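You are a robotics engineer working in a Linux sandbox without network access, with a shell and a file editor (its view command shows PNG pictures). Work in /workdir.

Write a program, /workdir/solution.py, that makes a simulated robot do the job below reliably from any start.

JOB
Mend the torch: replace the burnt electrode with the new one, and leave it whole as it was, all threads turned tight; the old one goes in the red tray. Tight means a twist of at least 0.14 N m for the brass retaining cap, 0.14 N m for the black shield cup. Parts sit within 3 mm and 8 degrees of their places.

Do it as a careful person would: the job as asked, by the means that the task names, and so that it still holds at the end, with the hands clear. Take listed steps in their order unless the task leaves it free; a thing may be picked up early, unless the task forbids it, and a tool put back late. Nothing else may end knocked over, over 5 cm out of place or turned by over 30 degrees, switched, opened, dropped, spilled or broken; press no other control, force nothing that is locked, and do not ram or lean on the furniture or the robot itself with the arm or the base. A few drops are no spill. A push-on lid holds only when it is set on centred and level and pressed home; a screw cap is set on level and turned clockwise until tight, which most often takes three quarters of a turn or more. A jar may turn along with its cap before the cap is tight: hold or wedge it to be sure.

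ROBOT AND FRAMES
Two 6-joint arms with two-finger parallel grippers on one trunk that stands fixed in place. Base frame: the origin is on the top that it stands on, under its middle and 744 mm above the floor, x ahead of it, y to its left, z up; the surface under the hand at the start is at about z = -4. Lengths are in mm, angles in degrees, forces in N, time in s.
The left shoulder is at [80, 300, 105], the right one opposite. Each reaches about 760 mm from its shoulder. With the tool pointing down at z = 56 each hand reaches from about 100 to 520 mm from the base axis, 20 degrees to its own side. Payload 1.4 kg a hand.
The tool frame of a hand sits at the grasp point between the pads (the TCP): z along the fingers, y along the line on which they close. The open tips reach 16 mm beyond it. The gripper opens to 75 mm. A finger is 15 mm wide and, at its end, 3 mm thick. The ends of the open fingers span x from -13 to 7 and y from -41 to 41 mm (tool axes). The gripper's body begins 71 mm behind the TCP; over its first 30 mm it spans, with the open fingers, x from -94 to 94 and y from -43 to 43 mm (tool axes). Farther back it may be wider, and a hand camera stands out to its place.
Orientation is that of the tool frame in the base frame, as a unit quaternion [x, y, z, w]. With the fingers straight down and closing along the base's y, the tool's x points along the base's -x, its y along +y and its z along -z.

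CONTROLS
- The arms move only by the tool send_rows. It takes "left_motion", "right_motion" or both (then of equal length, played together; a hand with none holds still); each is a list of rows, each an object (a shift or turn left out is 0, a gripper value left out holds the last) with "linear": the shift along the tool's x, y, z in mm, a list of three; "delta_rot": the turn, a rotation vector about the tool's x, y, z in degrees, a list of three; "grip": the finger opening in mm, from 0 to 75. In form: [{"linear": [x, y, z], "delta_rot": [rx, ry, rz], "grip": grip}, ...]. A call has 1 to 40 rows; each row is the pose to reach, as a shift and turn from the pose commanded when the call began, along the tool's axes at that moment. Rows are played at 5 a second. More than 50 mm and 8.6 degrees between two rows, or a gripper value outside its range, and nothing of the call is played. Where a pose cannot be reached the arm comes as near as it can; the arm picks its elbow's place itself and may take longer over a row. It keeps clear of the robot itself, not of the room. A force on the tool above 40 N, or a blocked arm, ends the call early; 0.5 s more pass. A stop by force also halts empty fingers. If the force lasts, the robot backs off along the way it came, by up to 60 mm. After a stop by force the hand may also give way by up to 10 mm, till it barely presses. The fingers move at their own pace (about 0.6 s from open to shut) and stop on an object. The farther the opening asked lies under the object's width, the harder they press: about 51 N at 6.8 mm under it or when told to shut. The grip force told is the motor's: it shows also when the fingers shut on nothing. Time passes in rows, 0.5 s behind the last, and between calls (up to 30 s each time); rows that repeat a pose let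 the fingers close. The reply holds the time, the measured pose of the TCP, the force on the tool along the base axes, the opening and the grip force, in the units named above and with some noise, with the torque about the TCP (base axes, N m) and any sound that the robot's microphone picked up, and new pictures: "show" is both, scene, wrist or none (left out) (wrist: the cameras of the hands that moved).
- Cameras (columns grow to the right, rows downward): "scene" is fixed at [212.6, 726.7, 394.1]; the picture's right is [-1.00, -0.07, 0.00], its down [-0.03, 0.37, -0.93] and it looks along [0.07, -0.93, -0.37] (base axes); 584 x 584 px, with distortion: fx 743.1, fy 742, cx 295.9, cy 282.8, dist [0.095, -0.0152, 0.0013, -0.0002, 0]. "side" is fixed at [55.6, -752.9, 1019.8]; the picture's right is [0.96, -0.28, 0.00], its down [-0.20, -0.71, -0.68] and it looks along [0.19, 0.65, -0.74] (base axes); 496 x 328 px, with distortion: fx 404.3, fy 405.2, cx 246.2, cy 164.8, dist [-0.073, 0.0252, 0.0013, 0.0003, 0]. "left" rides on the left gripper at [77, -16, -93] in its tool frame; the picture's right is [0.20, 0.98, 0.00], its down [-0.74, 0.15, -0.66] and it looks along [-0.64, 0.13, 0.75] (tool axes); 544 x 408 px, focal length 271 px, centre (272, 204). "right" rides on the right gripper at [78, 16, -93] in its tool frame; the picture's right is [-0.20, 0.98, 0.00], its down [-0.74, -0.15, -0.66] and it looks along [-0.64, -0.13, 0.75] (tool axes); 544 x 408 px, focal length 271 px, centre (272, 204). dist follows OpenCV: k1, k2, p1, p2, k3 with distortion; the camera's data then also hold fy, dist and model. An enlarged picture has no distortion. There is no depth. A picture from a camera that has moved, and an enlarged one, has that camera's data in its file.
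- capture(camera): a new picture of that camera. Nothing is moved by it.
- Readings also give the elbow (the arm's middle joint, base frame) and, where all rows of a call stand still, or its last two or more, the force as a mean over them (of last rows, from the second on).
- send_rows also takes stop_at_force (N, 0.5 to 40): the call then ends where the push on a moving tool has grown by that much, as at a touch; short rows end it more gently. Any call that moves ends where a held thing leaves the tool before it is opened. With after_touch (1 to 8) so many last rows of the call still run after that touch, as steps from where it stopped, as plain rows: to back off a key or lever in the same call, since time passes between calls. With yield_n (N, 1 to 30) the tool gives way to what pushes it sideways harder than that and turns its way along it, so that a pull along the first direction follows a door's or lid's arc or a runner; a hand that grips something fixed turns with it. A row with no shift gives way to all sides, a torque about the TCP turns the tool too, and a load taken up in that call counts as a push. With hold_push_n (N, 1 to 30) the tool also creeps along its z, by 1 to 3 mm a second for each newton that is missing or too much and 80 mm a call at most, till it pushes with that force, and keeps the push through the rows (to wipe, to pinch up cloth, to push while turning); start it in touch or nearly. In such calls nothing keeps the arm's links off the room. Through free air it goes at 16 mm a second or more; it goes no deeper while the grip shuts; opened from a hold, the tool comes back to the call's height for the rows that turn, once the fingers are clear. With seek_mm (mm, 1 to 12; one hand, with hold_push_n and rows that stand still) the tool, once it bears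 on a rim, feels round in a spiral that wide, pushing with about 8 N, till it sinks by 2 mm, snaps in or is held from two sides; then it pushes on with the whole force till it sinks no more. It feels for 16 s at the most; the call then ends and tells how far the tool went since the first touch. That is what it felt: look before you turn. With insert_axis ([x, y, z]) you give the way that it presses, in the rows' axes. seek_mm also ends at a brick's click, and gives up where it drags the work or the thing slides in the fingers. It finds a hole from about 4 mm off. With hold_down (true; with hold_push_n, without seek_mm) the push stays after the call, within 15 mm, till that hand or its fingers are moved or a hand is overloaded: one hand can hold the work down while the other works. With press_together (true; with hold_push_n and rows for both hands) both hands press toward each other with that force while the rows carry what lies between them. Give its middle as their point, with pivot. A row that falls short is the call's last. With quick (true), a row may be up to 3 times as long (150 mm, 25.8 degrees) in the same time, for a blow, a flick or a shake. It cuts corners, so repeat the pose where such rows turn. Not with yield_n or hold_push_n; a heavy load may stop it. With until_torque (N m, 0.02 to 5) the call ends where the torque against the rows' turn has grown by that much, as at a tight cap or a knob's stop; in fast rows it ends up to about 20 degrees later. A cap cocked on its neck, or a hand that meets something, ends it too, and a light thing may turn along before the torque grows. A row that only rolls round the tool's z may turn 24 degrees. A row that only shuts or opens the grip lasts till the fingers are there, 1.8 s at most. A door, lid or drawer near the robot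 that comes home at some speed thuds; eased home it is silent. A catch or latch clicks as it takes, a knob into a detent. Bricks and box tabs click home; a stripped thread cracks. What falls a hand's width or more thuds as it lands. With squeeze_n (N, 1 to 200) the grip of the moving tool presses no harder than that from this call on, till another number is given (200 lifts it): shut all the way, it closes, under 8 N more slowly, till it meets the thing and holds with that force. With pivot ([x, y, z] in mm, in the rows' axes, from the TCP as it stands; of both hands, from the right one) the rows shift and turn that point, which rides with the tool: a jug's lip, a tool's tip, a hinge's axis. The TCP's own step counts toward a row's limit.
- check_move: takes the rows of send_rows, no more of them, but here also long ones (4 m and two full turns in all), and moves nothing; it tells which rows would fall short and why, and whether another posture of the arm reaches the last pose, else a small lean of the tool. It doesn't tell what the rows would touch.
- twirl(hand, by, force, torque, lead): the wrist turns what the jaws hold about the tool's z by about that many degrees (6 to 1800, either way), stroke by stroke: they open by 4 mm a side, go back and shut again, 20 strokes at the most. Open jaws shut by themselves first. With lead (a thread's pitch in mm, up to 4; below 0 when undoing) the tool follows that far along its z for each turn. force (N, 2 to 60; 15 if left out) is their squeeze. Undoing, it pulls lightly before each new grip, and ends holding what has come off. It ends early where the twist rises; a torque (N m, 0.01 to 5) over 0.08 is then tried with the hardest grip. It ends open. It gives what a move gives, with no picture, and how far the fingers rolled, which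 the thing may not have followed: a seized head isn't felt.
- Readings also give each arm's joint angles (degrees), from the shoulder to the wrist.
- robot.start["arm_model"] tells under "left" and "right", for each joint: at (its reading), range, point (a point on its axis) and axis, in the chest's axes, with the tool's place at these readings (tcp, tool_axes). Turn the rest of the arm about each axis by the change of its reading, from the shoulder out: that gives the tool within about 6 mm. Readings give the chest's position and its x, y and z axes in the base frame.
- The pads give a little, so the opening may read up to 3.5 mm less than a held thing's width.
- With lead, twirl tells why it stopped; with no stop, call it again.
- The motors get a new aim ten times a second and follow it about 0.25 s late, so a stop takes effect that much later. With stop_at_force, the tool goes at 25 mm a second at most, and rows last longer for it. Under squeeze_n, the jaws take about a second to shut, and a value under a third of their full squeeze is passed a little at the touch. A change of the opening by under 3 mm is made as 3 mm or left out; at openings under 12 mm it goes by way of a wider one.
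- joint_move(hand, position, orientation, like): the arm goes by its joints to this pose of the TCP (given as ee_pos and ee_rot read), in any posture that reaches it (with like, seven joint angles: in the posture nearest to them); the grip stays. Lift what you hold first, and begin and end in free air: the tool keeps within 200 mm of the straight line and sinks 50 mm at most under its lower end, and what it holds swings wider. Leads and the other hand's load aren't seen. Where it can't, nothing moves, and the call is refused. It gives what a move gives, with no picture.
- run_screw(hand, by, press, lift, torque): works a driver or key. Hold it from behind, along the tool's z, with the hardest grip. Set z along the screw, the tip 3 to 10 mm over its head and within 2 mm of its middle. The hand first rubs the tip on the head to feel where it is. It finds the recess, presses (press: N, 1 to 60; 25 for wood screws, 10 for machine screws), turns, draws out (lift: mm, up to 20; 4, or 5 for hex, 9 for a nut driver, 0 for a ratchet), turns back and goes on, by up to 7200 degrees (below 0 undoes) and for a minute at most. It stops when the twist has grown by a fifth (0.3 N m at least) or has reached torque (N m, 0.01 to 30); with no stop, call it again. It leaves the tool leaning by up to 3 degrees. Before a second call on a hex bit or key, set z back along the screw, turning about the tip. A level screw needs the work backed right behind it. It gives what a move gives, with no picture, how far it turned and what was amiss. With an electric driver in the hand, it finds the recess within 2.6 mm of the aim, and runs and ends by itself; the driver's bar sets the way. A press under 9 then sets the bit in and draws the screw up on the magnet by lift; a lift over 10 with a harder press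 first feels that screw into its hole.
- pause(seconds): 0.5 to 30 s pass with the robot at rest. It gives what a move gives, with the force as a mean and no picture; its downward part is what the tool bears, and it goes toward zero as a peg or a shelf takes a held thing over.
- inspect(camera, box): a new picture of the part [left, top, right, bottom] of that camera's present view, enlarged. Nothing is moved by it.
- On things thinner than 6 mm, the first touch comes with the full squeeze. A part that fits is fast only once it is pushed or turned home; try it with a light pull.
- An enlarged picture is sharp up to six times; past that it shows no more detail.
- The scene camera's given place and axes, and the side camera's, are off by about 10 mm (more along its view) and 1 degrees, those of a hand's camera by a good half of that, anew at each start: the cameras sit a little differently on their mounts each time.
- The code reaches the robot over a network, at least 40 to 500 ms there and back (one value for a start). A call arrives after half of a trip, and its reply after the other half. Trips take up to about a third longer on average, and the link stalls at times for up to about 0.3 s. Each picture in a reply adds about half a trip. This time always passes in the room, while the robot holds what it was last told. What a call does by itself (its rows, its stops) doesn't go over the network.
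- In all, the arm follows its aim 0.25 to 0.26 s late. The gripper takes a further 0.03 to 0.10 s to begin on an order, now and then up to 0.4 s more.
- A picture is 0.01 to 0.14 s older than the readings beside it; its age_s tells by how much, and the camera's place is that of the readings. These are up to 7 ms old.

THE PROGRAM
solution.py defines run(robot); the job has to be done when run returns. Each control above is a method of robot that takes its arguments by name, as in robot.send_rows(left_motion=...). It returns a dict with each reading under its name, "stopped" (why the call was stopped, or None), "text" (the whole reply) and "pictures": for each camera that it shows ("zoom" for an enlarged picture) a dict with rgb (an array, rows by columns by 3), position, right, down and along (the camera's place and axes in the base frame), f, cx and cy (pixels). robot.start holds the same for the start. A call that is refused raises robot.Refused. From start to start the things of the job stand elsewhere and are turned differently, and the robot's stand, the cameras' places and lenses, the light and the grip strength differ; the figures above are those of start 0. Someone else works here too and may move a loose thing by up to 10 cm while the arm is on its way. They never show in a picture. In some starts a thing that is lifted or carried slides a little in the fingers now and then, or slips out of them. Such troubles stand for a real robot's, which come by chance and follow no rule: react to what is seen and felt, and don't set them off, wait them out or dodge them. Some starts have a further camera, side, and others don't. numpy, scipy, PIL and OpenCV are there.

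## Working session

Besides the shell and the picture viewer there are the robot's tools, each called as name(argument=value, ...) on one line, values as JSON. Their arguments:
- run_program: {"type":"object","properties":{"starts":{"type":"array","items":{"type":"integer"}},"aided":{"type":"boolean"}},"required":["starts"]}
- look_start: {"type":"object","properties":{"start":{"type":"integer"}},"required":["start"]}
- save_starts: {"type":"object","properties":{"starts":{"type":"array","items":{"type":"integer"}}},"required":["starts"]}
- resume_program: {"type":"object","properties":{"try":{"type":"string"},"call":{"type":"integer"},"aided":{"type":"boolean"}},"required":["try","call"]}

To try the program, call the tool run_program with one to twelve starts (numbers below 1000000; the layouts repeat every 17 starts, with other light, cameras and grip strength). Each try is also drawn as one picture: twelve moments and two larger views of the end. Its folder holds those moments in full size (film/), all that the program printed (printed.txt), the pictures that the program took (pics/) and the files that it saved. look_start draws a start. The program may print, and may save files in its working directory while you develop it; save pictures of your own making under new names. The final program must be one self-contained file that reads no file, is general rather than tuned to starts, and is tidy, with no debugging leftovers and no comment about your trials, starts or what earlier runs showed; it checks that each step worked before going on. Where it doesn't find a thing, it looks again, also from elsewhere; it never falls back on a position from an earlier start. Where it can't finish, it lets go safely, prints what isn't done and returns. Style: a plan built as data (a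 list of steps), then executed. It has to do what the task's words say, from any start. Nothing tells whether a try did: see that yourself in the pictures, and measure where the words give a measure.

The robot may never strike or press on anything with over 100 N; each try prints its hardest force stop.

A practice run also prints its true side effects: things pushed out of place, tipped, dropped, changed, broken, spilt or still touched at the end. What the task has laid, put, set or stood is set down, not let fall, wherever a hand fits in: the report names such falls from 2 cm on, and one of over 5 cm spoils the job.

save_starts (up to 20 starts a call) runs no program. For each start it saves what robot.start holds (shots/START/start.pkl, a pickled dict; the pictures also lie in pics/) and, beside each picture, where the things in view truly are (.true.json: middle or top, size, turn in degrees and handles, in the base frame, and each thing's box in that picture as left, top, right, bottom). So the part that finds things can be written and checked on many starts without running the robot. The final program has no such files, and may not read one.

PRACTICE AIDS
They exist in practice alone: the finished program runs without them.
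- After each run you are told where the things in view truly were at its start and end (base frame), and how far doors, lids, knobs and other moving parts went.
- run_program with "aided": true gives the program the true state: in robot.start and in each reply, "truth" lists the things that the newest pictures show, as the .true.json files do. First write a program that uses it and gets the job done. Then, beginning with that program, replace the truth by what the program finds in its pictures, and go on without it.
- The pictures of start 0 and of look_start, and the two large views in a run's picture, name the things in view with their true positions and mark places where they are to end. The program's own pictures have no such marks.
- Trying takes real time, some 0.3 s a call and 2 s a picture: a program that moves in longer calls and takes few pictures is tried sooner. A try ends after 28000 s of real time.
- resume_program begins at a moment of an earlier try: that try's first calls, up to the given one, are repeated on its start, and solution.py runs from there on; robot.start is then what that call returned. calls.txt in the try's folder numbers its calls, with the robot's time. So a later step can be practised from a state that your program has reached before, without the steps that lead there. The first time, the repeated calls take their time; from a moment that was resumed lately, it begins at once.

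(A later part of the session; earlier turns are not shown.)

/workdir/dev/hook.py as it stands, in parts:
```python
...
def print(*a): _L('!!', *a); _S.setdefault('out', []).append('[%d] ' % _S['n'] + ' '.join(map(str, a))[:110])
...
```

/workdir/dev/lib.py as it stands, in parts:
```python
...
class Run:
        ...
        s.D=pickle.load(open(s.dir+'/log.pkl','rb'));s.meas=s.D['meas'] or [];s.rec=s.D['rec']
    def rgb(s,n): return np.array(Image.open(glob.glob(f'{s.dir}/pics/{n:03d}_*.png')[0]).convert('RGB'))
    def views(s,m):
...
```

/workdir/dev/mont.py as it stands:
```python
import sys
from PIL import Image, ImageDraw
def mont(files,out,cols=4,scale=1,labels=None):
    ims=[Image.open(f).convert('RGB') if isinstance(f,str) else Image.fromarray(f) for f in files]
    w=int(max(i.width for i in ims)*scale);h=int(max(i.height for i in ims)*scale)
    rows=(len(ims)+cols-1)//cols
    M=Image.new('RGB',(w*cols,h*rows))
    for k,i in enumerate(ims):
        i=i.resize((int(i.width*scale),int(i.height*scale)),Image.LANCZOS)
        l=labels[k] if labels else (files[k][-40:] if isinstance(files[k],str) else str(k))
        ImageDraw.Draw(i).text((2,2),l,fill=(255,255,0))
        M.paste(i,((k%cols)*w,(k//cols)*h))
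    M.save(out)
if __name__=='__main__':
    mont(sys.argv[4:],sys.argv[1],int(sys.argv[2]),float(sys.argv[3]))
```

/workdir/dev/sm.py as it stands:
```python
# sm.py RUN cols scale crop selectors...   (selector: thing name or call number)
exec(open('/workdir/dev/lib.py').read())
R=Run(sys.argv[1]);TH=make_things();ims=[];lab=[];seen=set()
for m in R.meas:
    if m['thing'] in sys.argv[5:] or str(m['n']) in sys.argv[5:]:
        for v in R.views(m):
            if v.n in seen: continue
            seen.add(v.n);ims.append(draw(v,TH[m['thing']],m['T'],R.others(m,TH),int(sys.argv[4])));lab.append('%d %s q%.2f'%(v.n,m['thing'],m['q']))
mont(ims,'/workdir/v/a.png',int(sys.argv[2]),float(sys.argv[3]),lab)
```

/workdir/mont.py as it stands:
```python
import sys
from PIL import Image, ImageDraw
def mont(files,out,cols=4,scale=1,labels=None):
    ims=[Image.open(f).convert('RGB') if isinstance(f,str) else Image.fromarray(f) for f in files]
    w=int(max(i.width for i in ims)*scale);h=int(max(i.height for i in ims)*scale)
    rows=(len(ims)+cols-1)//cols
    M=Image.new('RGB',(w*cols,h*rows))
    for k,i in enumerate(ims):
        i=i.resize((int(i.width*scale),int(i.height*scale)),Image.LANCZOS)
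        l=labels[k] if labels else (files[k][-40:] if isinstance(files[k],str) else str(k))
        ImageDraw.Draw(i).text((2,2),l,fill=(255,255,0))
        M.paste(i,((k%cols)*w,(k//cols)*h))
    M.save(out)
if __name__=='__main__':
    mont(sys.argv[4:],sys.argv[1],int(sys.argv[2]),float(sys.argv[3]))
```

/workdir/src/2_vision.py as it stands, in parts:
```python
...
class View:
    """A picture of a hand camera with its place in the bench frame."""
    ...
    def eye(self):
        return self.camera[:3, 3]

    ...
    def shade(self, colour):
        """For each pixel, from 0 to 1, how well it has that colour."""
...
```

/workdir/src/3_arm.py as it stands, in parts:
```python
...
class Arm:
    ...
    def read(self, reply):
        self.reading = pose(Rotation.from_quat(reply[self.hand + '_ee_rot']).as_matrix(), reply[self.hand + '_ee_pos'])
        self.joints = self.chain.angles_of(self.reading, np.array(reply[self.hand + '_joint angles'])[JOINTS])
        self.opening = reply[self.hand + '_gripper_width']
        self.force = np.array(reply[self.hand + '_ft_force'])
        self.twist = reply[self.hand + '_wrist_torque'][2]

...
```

View /workdir/v/a.png

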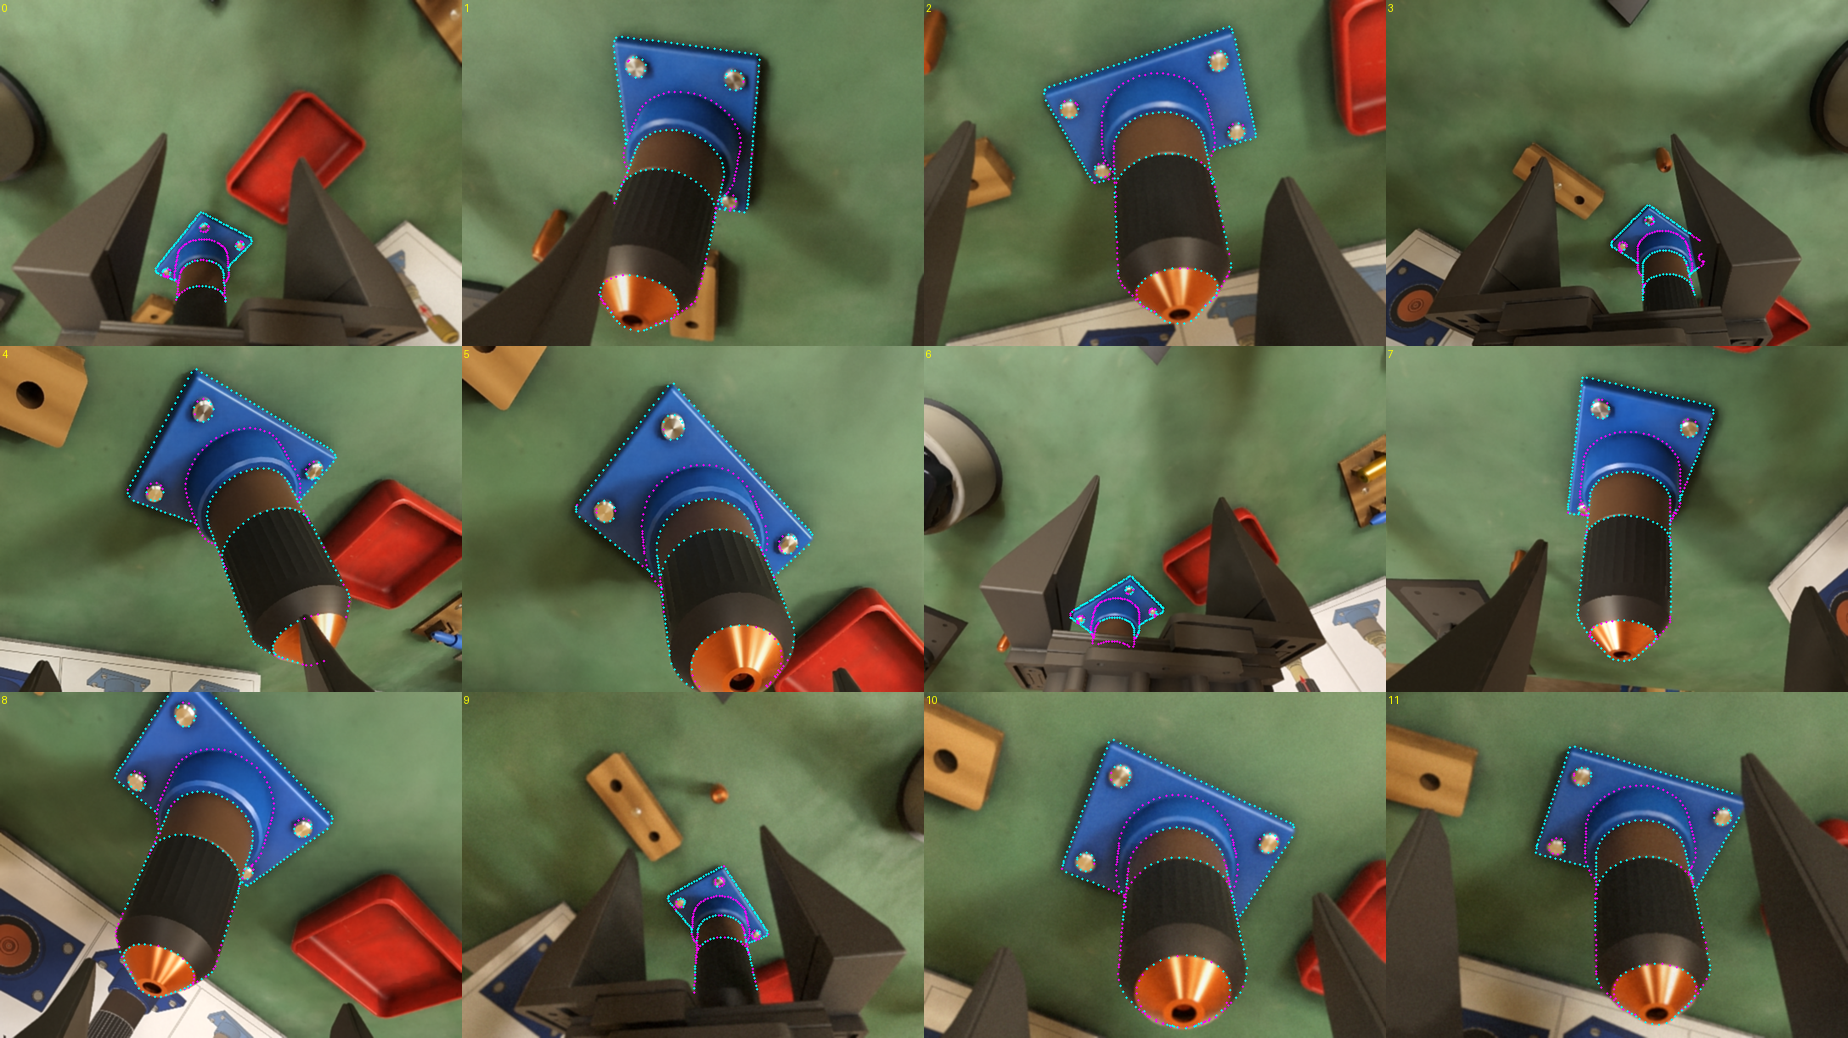

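View /workdir/v/b.png

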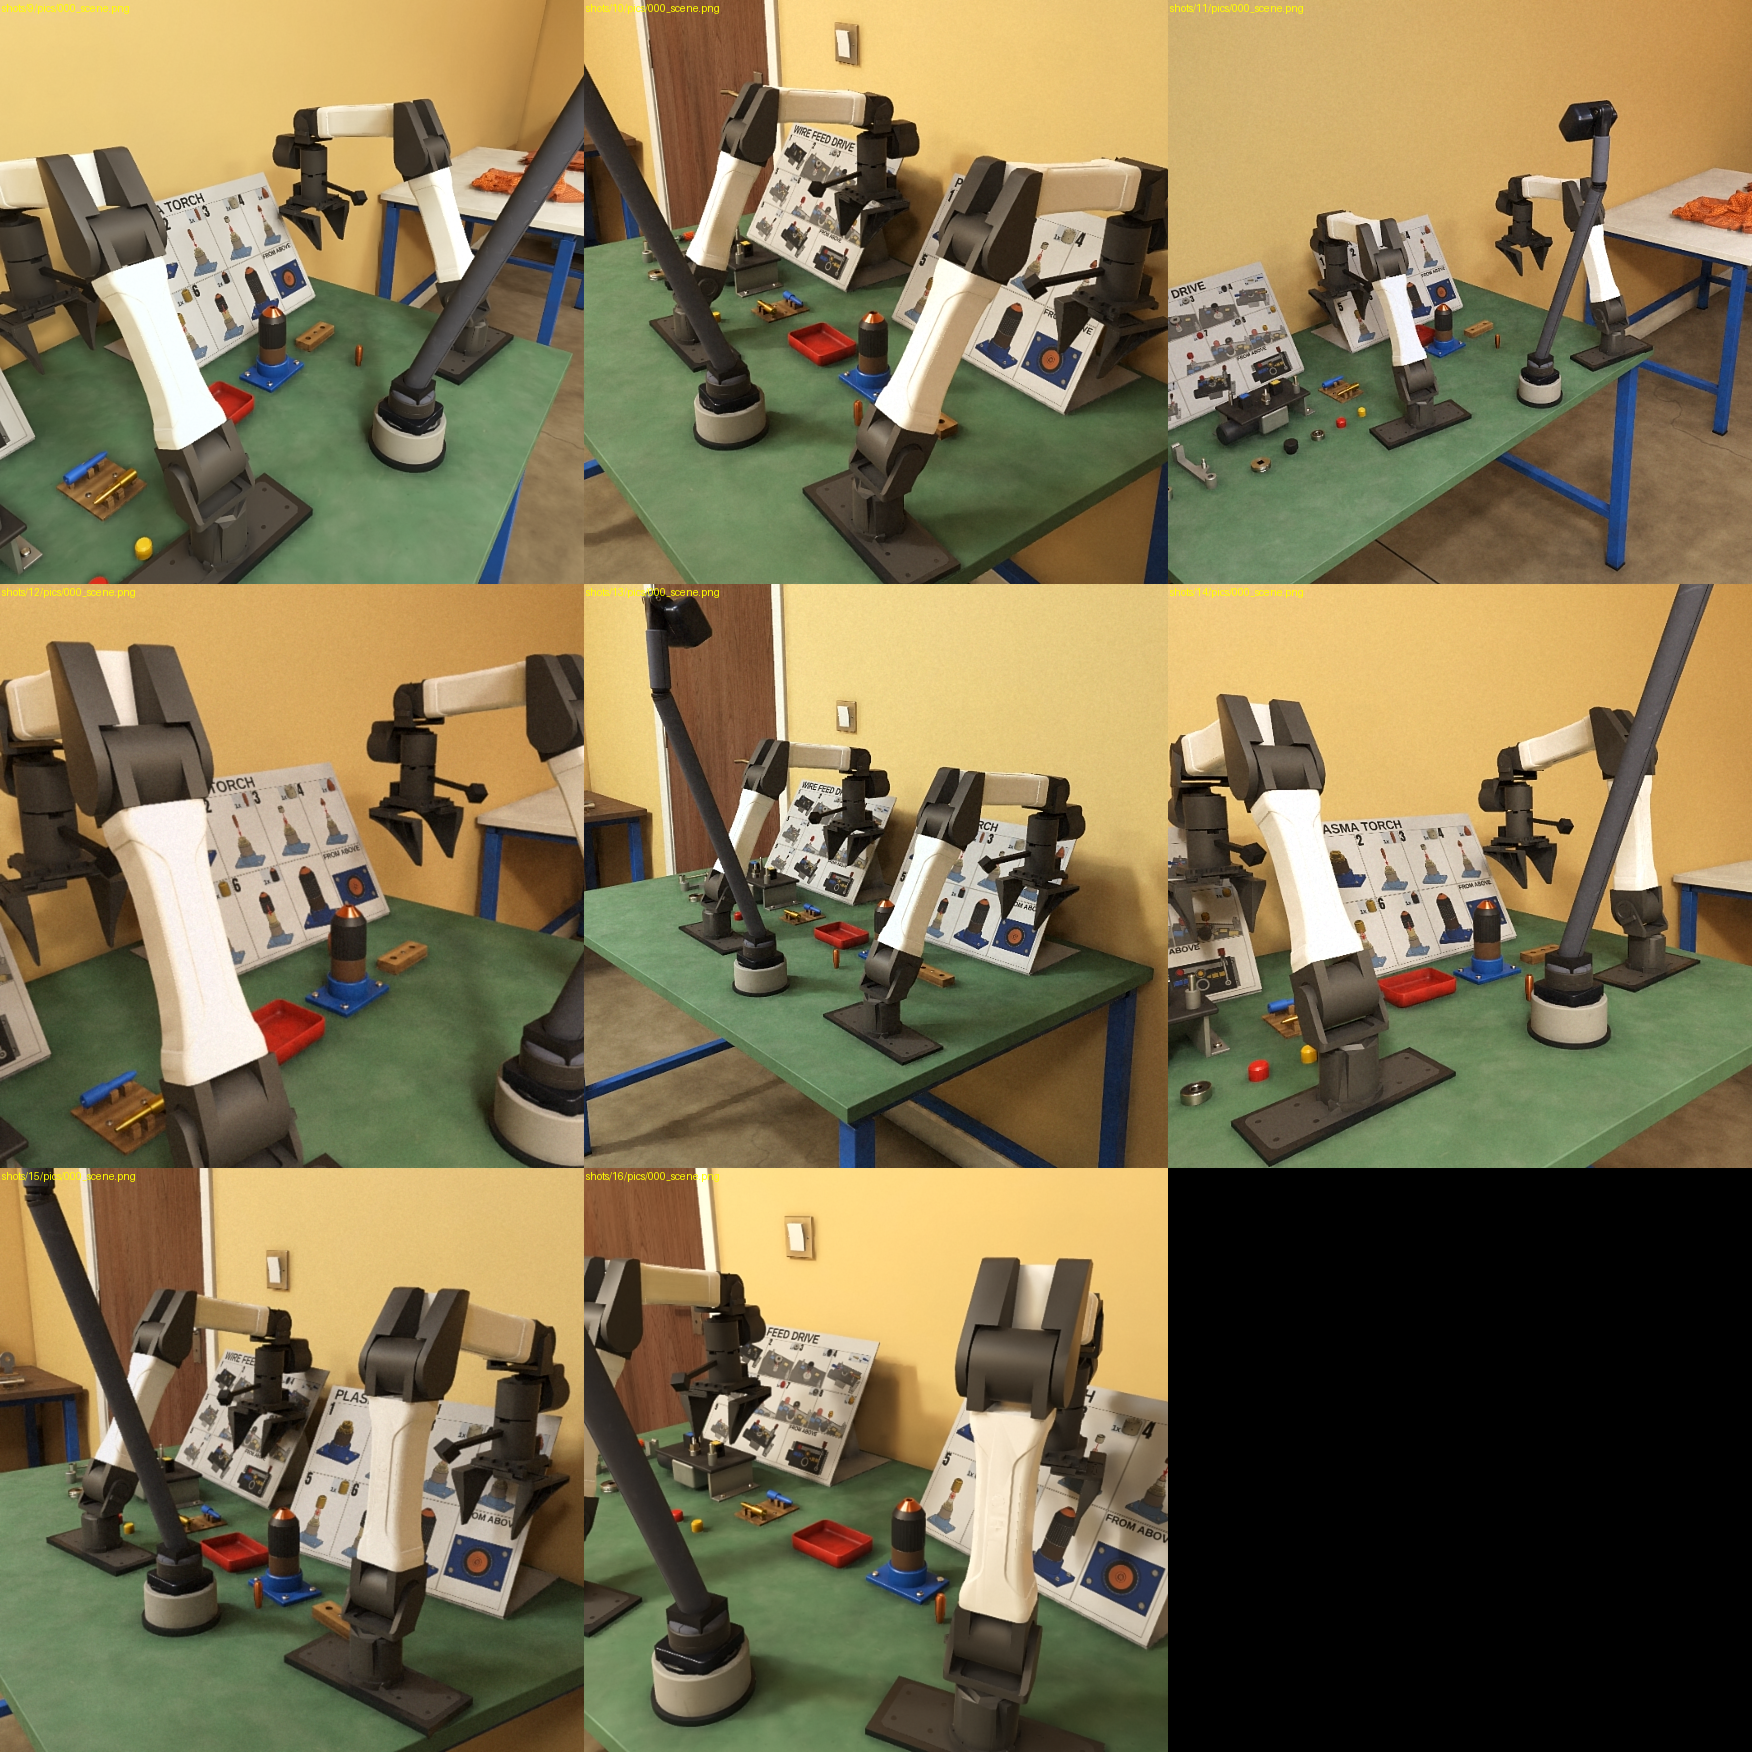

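```bash
cd /workdir && rm -f v/*.png; ls runs/012_start12/pics/*.png | sed 's/.*\///' | tr '\n' ' ' | cut -c1-900; echo; head -8 runs/012_start12/calls.txt | cut -c1-150; du -sh runs/012_start12; df -h . | tail -1
```

```text
000_left.png 000_right.png 000_scene.png 000_side.png 005_left.png 007_zoom.png 009_left.png 012_zoom.png 014_left.png 016_zoom.png 019_left.png 021_zoom.png 025_right.png 027_zoom.png 029_right.png 032_zoom.png 034_right.png 036_zoom.png 039_right.png 041_zoom.png 046_zoom.png 049_zoom.png 051_zoom.png 054_zoom.png 056_zoom.png 059_zoom.png 061_zoom.png 064_zoom.png 068_zoom.png 070_zoom.png 073_zoom.png 075_zoom.png 078_zoom.png 080_zoom.png 083_zoom.png 085_zoom.png 088_zoom.png 090_zoom.png 094_zoom.png 096_zoom.png 100_zoom.png 103_zoom.png 162_zoom.png 163_zoom.png 165_zoom.png 166_zoom.png 174_zoom.png 184_zoom.png 239_zoom.png 240_zoom.png 242_zoom.png 243_zoom.png 252_zoom.png 263_zoom.png 265_zoom.png 266_zoom.png 273_zoom.png 284_zoom.png 286_zoom.png 287_zoom.png 293_zoom.png 305_zoom.png 308_left.png 310_zoom.png 312_zoom.png 314_zoom.png 315_zoom.png 324_zoom.png 335_zoom.p

1 2.2 s send_rows
2 4.4 s send_rows
3 5.7 s send_rows
4 5.8 s capture
5 7.1 s send_rows
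6 7.3 s inspect
7 9.9 s send_rows
8 10.1 s capture
39M	runs/012_start12
/dev/vda        252G  1.8G   80G   3% /
```

```bash
cd /workdir && python3 - <<'E'
s=open('dev/lib.py').read()
s=s.replace("""    def rgb(s,n): return np.array(Image.open(glob.glob(f'{s.dir}/pics/{n:03d}_*.png')[0]).convert('RGB'))""","""        fs=sorted([f for f in glob.glob(s.dir+'/pics/*.png') if '/000_' not in f],key=lambda f:int(os.path.basename(f).split('_')[0]))
        ns=[i+1 for i,r in enumerate(s.rec) if r[0] in('inspect','capture')];s.files=dict(zip(ns,fs[len(fs)-len(ns):]))
    def rgb(s,n): return np.array(Image.open(s.files[n]).convert('RGB'))""")
open('dev/lib.py','w').write(s)
E
python3 dev/sm.py 12_12 6 1 1 nozzle 203 224 396 298 308; python3 - <<'E'
exec(open('/workdir/dev/lib.py').read())
R=Run('12_12')
for a,b in((527,551),(411,431)):
    X=np.array([R.rec[n-1][2]['right_ee_pos'] for n in range(a,b) if R.rec[n-1][0]=='send_rows']);print((X[:,:2]-X[0,:2]).T,np.diff(X[:,2]))
R=Run('12_3');ns=[i+1 for i,r in enumerate(R.rec[:37]) if r[0]=='inspect']
for n in range(1,20): print(R.rec[n][0][:4],R.rec[n][2].get('left_ee_pos'),R.rec[n][2].get('right_ee_pos'),end=';')
ims=[R.rgb(n) for n in ns]
ims+=[np.dstack([(View(dict(rgb=im,f=1,cx=0,cy=0),R.D['cal'][i//4][2],np.eye(4),[]).shade('black')*255).astype(np.uint8)]*3) for i,im in enumerate(ims)]
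mont(ims,'/workdir/v/b.png',8,.42)
E
```

```text
[[ 0.   0.   0.2  0.1  0.3  0.2  0.4  0.1  0.1 -0.2  0.5  0.1  0.1  0.1  0.6  0.3  0.3 -0.2 -0.3  0.2  0.7  0.6]
 [ 0.  -0.3 -0.2  0.1  0.1  0.   0.2  0.1  0.1 -0.1  0.6  0.5  0.2  0.   1.   0.8  0.   0.1  0.1 -0.2 -0.7 -0.9]] [-4.6 -4.6 -3.5 -3.9 -4.2 -3.2 -3.8 -3.7 -4.  -2.9 -4.2 -4.4 -3.5 -2.3 -3.6 -4.4 -1.4 -0.5 -0.1  0.3  0.7]
[[ 0.  -0.3  0.2 -0.2  0.1  0.7  0.3  0.3  0.1 -0.1 -0.5  0.1  0.5 -0.1 -0.5 -0.4 -0.2  0. ]
 [ 0.   0.1 -0.1  0.  -0.2  0.3 -0.3  0.5 -0.3  0.8  0.6  1.   0.6  1.2  1.5  1.4  1.1  1.1]] [-4.3 -3.2 -3.7 -3.5 -2.4 -4.6 -2.5 -4.8 -2.5 -3.9 -4.4 -3.  -4.1 -2.1 -0.3  0.1 -1. ]
send [251.8, 280.2, 188.9] [249.9, -281.5, 188.7];send [251.8, 280.2, 188.9] [249.9, -281.5, 188.6];capt None None;send [251.8, 280.2, 188.9] [249.9, -281.5, 188.6];insp None None;send [250.5, 239.8, 190.0] [249.9, -281.5, 188.7];capt None None;send [250.7, 239.9, 190.0] [249.9, -281.5, 188.7];insp None None;send [239.7, 189.7, 190.4] [249.9, -281.5, 188.7];capt None None;send [239.7, 189.7, 190.4] [249.9, -281.5, 188.6];insp None None;send [228.7, 101.1, 189.0] [249.9, -281.5, 188.6];capt None None;send [229.6, 100.2, 189.5] [249.9, -281.5, 188.6];insp None None;send [250.8, 280.0, 190.8] [249.9, -281.5, 188.6];send [250.9, 280.0, 190.8] [249.9, -281.5, 188.6];
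```

View /workdir/v/a.png

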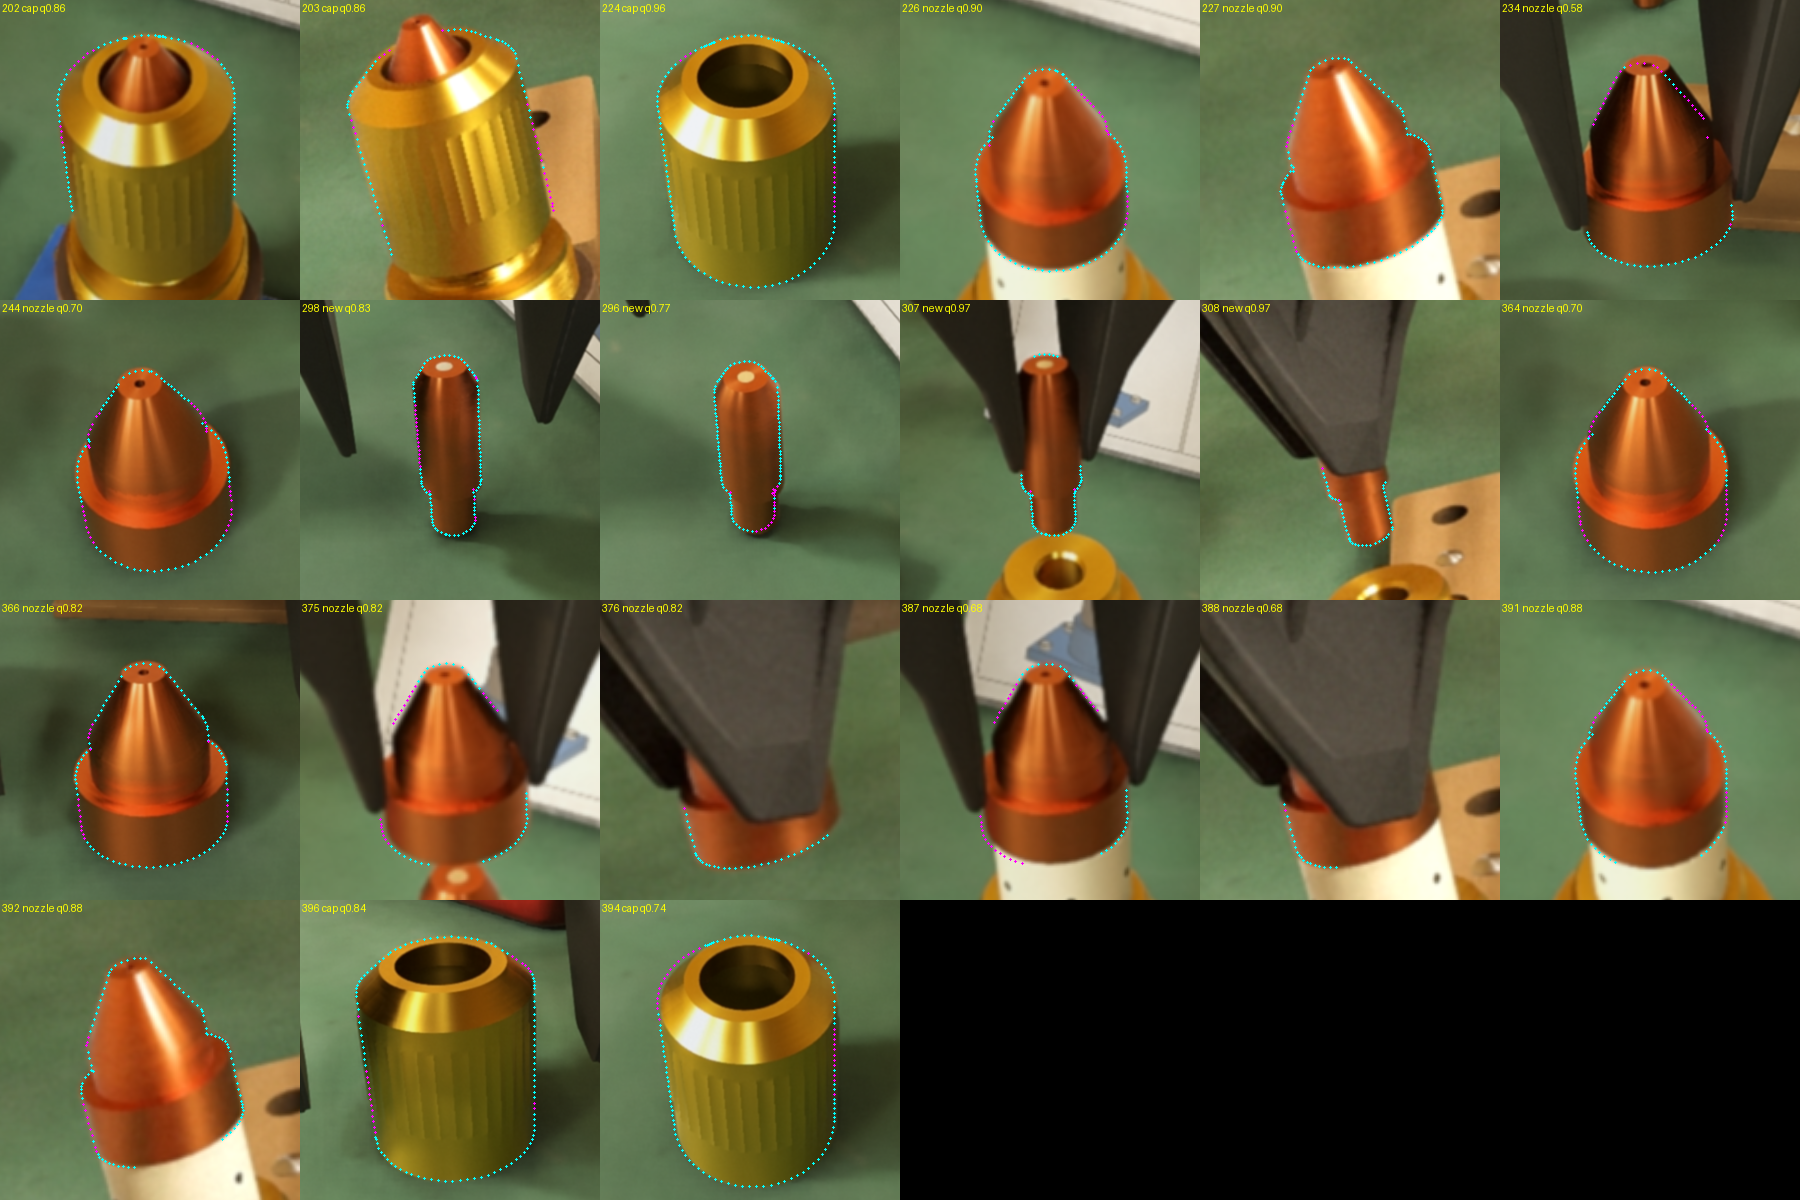

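View /workdir/v/b.png

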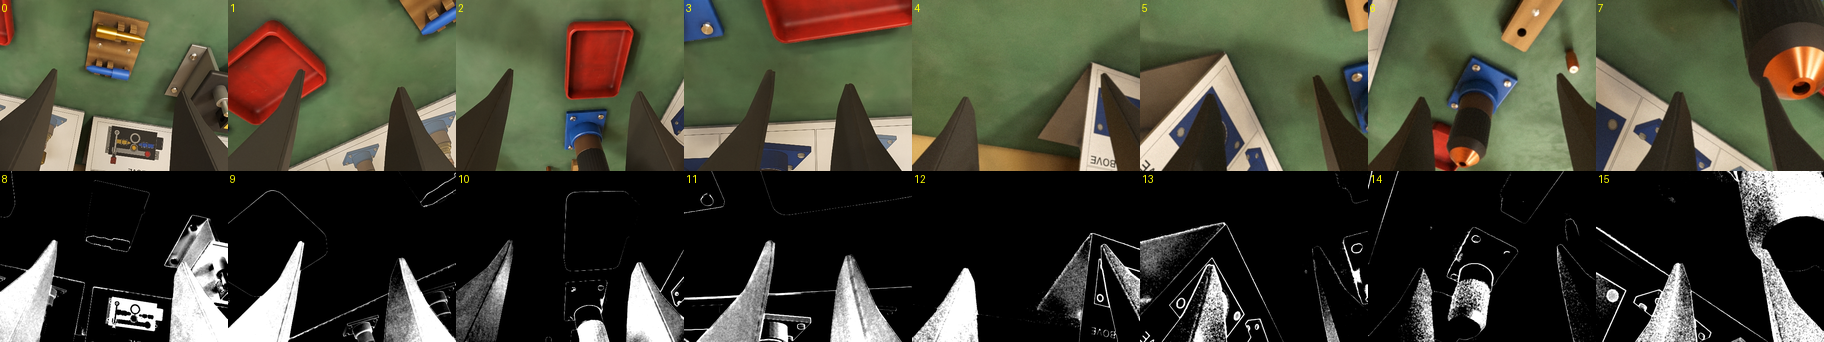

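```bash
cd /workdir && ls && cat mk.sh && cat src/1_geometry.py
```

```text
dev
mk.sh
mont.py
pics
runs
shots
solution.py
src
start0
v
# usage: mk.sh final | mk.sh [extra python line]
cd /workdir
cat src/[1-9]_*.py > solution.py
if [ "$1" != final ]; then cat dev/hook.py >> solution.py; echo "_UPTO = 99" >> solution.py; echo "$1" >> solution.py; fi
python3 -c "import solution"
"""Mend the plasma torch: take it apart, swap the electrode and put it together again.

Lengths are in mm and angles in degrees. Poses are 4 x 4 matrices in the bench frame, which lies
close to the base frame but has z = 0 on the table top. Both arms are calibrated against the
torch, which is bolted down, and all things are measured by their outlines in the hand cameras.
"""
import itertools

import cv2
import numpy as np
from numpy.linalg import inv, norm
from scipy import ndimage
from scipy.optimize import least_squares
from scipy.spatial import cKDTree
from scipy.spatial.transform import Rotation


class Setback(Exception):
    """A step did not have its effect; it may be tried again."""


# ------------------------------------------------------------------------------------ geometry

UP = np.array([0.0, 0.0, 1.0])
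LEVEL = np.eye(3)


def turn(vector):
    return cv2.Rodrigues(np.radians(np.asarray(vector, float)))[0]


def turn_vector(rotation):
    return np.degrees(Rotation.from_matrix(rotation).as_rotvec())


def pose(rotation, position):
    result = np.eye(4)
    result[:3, :3], result[:3, 3] = rotation, position
    return result


def shifted(frame, shift):
    return pose(frame[:3, :3], frame[:3, 3] + shift)


def to_world(frame, points):
    return np.asarray(points) @ frame[:3, :3].T + frame[:3, 3]


def to_local(frame, points):
    return (np.asarray(points) - frame[:3, 3]) @ frame[:3, :3]


def difference(frame, reference, pivot=(0, 0, 0)):
    """The turn and the shift of the pivot that lead from the reference to the frame."""
    return np.r_[turn_vector(frame[:3, :3] @ reference[:3, :3].T),
                 to_world(frame, pivot) - to_world(reference, pivot)]


def displaced(frame, change, pivot=(0, 0, 0)):
    """The inverse of difference."""
    rotation = turn(change[:3]) @ frame[:3, :3]
    return pose(rotation, to_world(frame, pivot) + change[3:] - rotation @ pivot)


def unit(vectors):
    return vectors / (norm(vectors, axis=-1, keepdims=True) + 1e-12)


def bearing(vector):
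    return np.degrees(np.arctan2(vector[1], vector[0]))


def toward(heading):
    return turn(UP * heading)[:, 0]


def swing(start, end):
    """The shortest rotation that takes one direction to another."""
    axis = np.cross(start, end) + [1e-9, 0, 0]
    return turn(unit(axis) * np.degrees(np.arctan2(norm(axis), np.dot(start, end))))


def lean(frame):
    return np.degrees(np.arccos(np.clip(frame[2, 2], -1, 1)))


def aim(heading, pitch, roll=0):
    """Fingers down, leaning forward by pitch toward the heading, the camera trailing."""
    return turn(UP * heading) @ turn([0, 180 - pitch, 0]) @ turn(UP * roll)


# -------------------------------------------------------------------------------------- shapes

class Solid:
    """A profile of (radius, height) of one colour, swept round a point or round a rectangle."""

    def __init__(self, colour, profile, core=(0, 0), at=(0, 0)):
        self.colour, self.core, self.at = colour, np.array(core), np.array(at)
        self.radii, self.heights = np.array(profile, float).T
        around = np.radians(np.arange(3, 360, 6))
        ring = np.c_[np.cos(around), np.sin(around)]
        rings = [np.c_[self.at + np.sign(ring) * self.core * (r > 0) + r * ring, np.full(len(ring), z)]
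                 for r, z in [(0, profile[0][1]), *profile, (0, profile[-1][1])]]
        self.mesh = np.array(rings)
        self.beside = np.roll(self.mesh, -1, axis=1)
        self.normals = unit(np.cross(self.beside[1:] - self.mesh[:-1], self.mesh[1:] - self.beside[:-1]))

    def contains(self, points):
        out = norm(np.maximum(abs(points[..., :2] - self.at) - self.core, 0), axis=-1)
        return out < np.interp(points[..., 2], self.heights, self.radii, 0, 0)

    def outline(self, eye, spacing):
        """Evenly spaced points of the outline as seen from the eye, and their outward normals."""
        facing = np.sum(self.normals * (eye - self.mesh[:-1]), axis=2)
        faces = np.dstack([self.normals, facing])
        rims = np.dstack([self.mesh[1:-1], self.beside[1:-1], faces[:-1], faces[1:]])
        sides = np.dstack([self.mesh[:-1], self.mesh[1:], np.roll(faces, 1, axis=1), faces])
        edges = np.vstack([rims, sides]).reshape(-1, 14)
        edges = edges[edges[:, 9] * edges[:, 13] < 0]
        ends = np.r_[0, np.cumsum(norm(edges[:, 3:6] - edges[:, :3], axis=1))]
        where = np.interp(np.arange(spacing / 2, ends[-1] - 1e-6, spacing), ends, np.arange(len(ends)))
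        edges, share = edges[where.astype(int)], where[:, None] % 1
        points = edges[:, :3] * (1 - share) + edges[:, 3:6] * share
        normals = unit(edges[:, 6:9] * abs(edges[:, 13:]) + edges[:, 10:13] * abs(edges[:, 9:10]))
        sight = unit(eye - points)[:, None] * np.arange(-30, 31, 2)[:, None]
        outer = ~self.contains((points + 0.7 * normals)[:, None] + sight).any(axis=1)
        return points[outer], normals[outer]


class Thing:
    """A rigid group of solids. Its frame lies in the middle of its foot; pose is None if unknown."""

    def __init__(self, name, solids):
        self.name, self.solids, self.pose = name, solids, None
        corners = np.vstack([solid.mesh.reshape(-1, 3) for solid in solids])
        self.height = corners[:, 2].max()
        self.radius = norm(corners[:, :2], axis=1).max()
        self.middle = UP * self.height / 2
        self.spacing = np.clip(self.radius / 12, 1, 3)
        step = np.clip(self.radius / 4, 3, 7)
        across = np.linspace(-0.98, 0.98, 2 * int(self.radius / step) + 1) * self.radius
        levels = np.linspace(0.1, self.height - 0.1, int(self.height / step) + 2)
        grid = np.stack(np.meshgrid(across, across, levels), axis=-1).reshape(-1, 3)
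        self.cloud = np.vstack([grid[self.contains(grid)], corners[::5]])

    @property
    def centre(self):
        return to_world(self.pose, self.middle)

    def contains(self, points):
        return np.any([solid.contains(points) for solid in self.solids], axis=0)

    def resting_turns(self):
        return [turn(UP * heading) for heading in range(0, 180, 10)]


class Part(Thing):
    """A round part of the torch.

    seat is the height of its foot on the torch, hold the height over the foot at which it is
    gripped, and thread how much higher it rests before it is screwed down.
    """

    def __init__(self, name, solids, seat, hold, thread=0.0, reversible=False):
        super().__init__(name, solids)
        self.seat, self.hold, self.thread, self.reversible = seat, hold, thread, reversible
        self.width, self.astray = 2 * self.radius, False
        self.opening = min(75, self.width + 24)

    def resting_turns(self):
        lying = [swing(UP, toward(heading)) for heading in range(0, 360, 20)]
        return [LEVEL, *lying] + ([] if self.reversible else [turn([180, 0, 0])])


def make_things():
    screws = [Solid('steel', [(4.55, 8), (4.55, 11.3), (3.85, 12)], at=(x, y))
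              for x in (-40, 40) for y in (-24, 24)]
    stand = [Solid('blue', [(0.5, 0), (1.5, 1), (1.5, 7), (0.5, 8)], core=(48.2, 33.35)),
             Solid('blue', [(28, 8), (28, 30.7), (27, 31.7)]),
             Solid('brown', [(23, 31.7), (23, 61), (22, 62)]), *screws]
    spigot = Solid('brass', [(19.8, 62), (19.8, 73), (18.8, 74), (13.8, 74.01), (13.8, 83), (12.8, 84)])
    electrode = [(3.9, 0), (4.7, 0.8), (4.7, 12), (6.3, 12.01), (6.3, 36), (4, 40)]

    def cup(z):
        return [Solid('black', [(23.7, z + 0.3), (23.6, z + 47.1), (17.5, z + 57)]),
                Solid('copper', [(16.85, z + 57), (6.6, z + 67.8)])]

    return {
        'whole torch': Thing('torch', stand + cup(62)),
        'torch': Thing('torch', stand + [spigot]),
        'tray': Thing('red tray', [Solid('red', [(6, 0), (8, 2), (8, 23), (7, 24)], core=(47, 32))]),
        'burnt': Part('burnt electrode', [Solid('brown', electrode)], seat=72, hold=24),
        'new': Part('new electrode', [Solid('copper', electrode)], seat=72, hold=24),
        'ring': Part('swirl ring', [Solid('cream', [(10, 0), (10.5, 0.5), (10.5, 15.5), (10, 16)])],
                     seat=84, hold=9.5, reversible=True),
        'nozzle': Part('nozzle', [Solid('copper', [(11, 0), (11, 9), (8.5, 9.5), (8.5, 15.5), (3, 25)])],
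                       seat=100, hold=9),
        'cap': Part('retaining cap', [Solid('brass', [(17.1, 0), (17.1, 34.5), (12, 39)])],
                    seat=75.5, hold=15, thread=3.5),
        'cup': Part('shield cup', cup(0), seat=62, hold=25, thread=4.7),
    }


# The hand in its tool frame, as sections across z: z, least x, most x, thickness along y.
FINGER = np.array([[-71, -80, 14, 24], [-52, -52, 14, 23], [-30, -32, 11, 14], [0, -13, 7, 5.5],
                   [16, -4, 4.5, 3]], float)
# Gripper body, wrist, and camera with its bracket, each as two opposite corners of a box.
HOUSINGS = np.array([[[-94, -52, -105], [14, 52, -71]], [[-100, -40, -260], [-5, 40, -105]],
                     [[-10, -32, -135], [94, 32, -80]]], float)
PAD = np.array([0.0, 0.0, 9.0])


def hand_blocks(opening):
    """The corners of the convex pieces of both fingers and of the gripper body."""
    blocks = [[(x, side * (opening / 2 + y), z) for z, *span, thickness in sections
               for x in span for y in (0, thickness)]
              for sections in zip(FINGER, FINGER[1:]) for side in (-1, 1)]
    return np.array(blocks + [list(itertools.product(*HOUSINGS[0].T))])


def hand_gaps(points, opening):
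    """How far points in the tool frame are from the hand; the housings count as 8 mm bigger."""
    x, y, z = points.T
    least, most, thickness = (np.interp(z, FINGER[:, 0], FINGER[:, k]) for k in (1, 2, 3))
    y = abs(y) - opening / 2
    outside = np.c_[np.maximum(least - x, x - most), np.maximum(-y, y - thickness),
                    np.maximum(FINGER[0, 0] - z, z - FINGER[-1, 0])]
    gaps = norm(np.maximum(outside, 0), axis=1)
    for low, high in HOUSINGS:
        gaps = np.minimum(gaps, norm(points - np.clip(points, low, high), axis=1) - 8)
    return gaps


def lowest_point(tool, opening):
    """The height of the hand's lowest corner; the housings count as 8 mm bigger."""
    corners = [corner for box in HOUSINGS for corner in itertools.product(*box.T)]
    return min(to_world(tool, hand_blocks(opening))[..., 2].min(), to_world(tool, corners)[:, 2].min() - 8)
```

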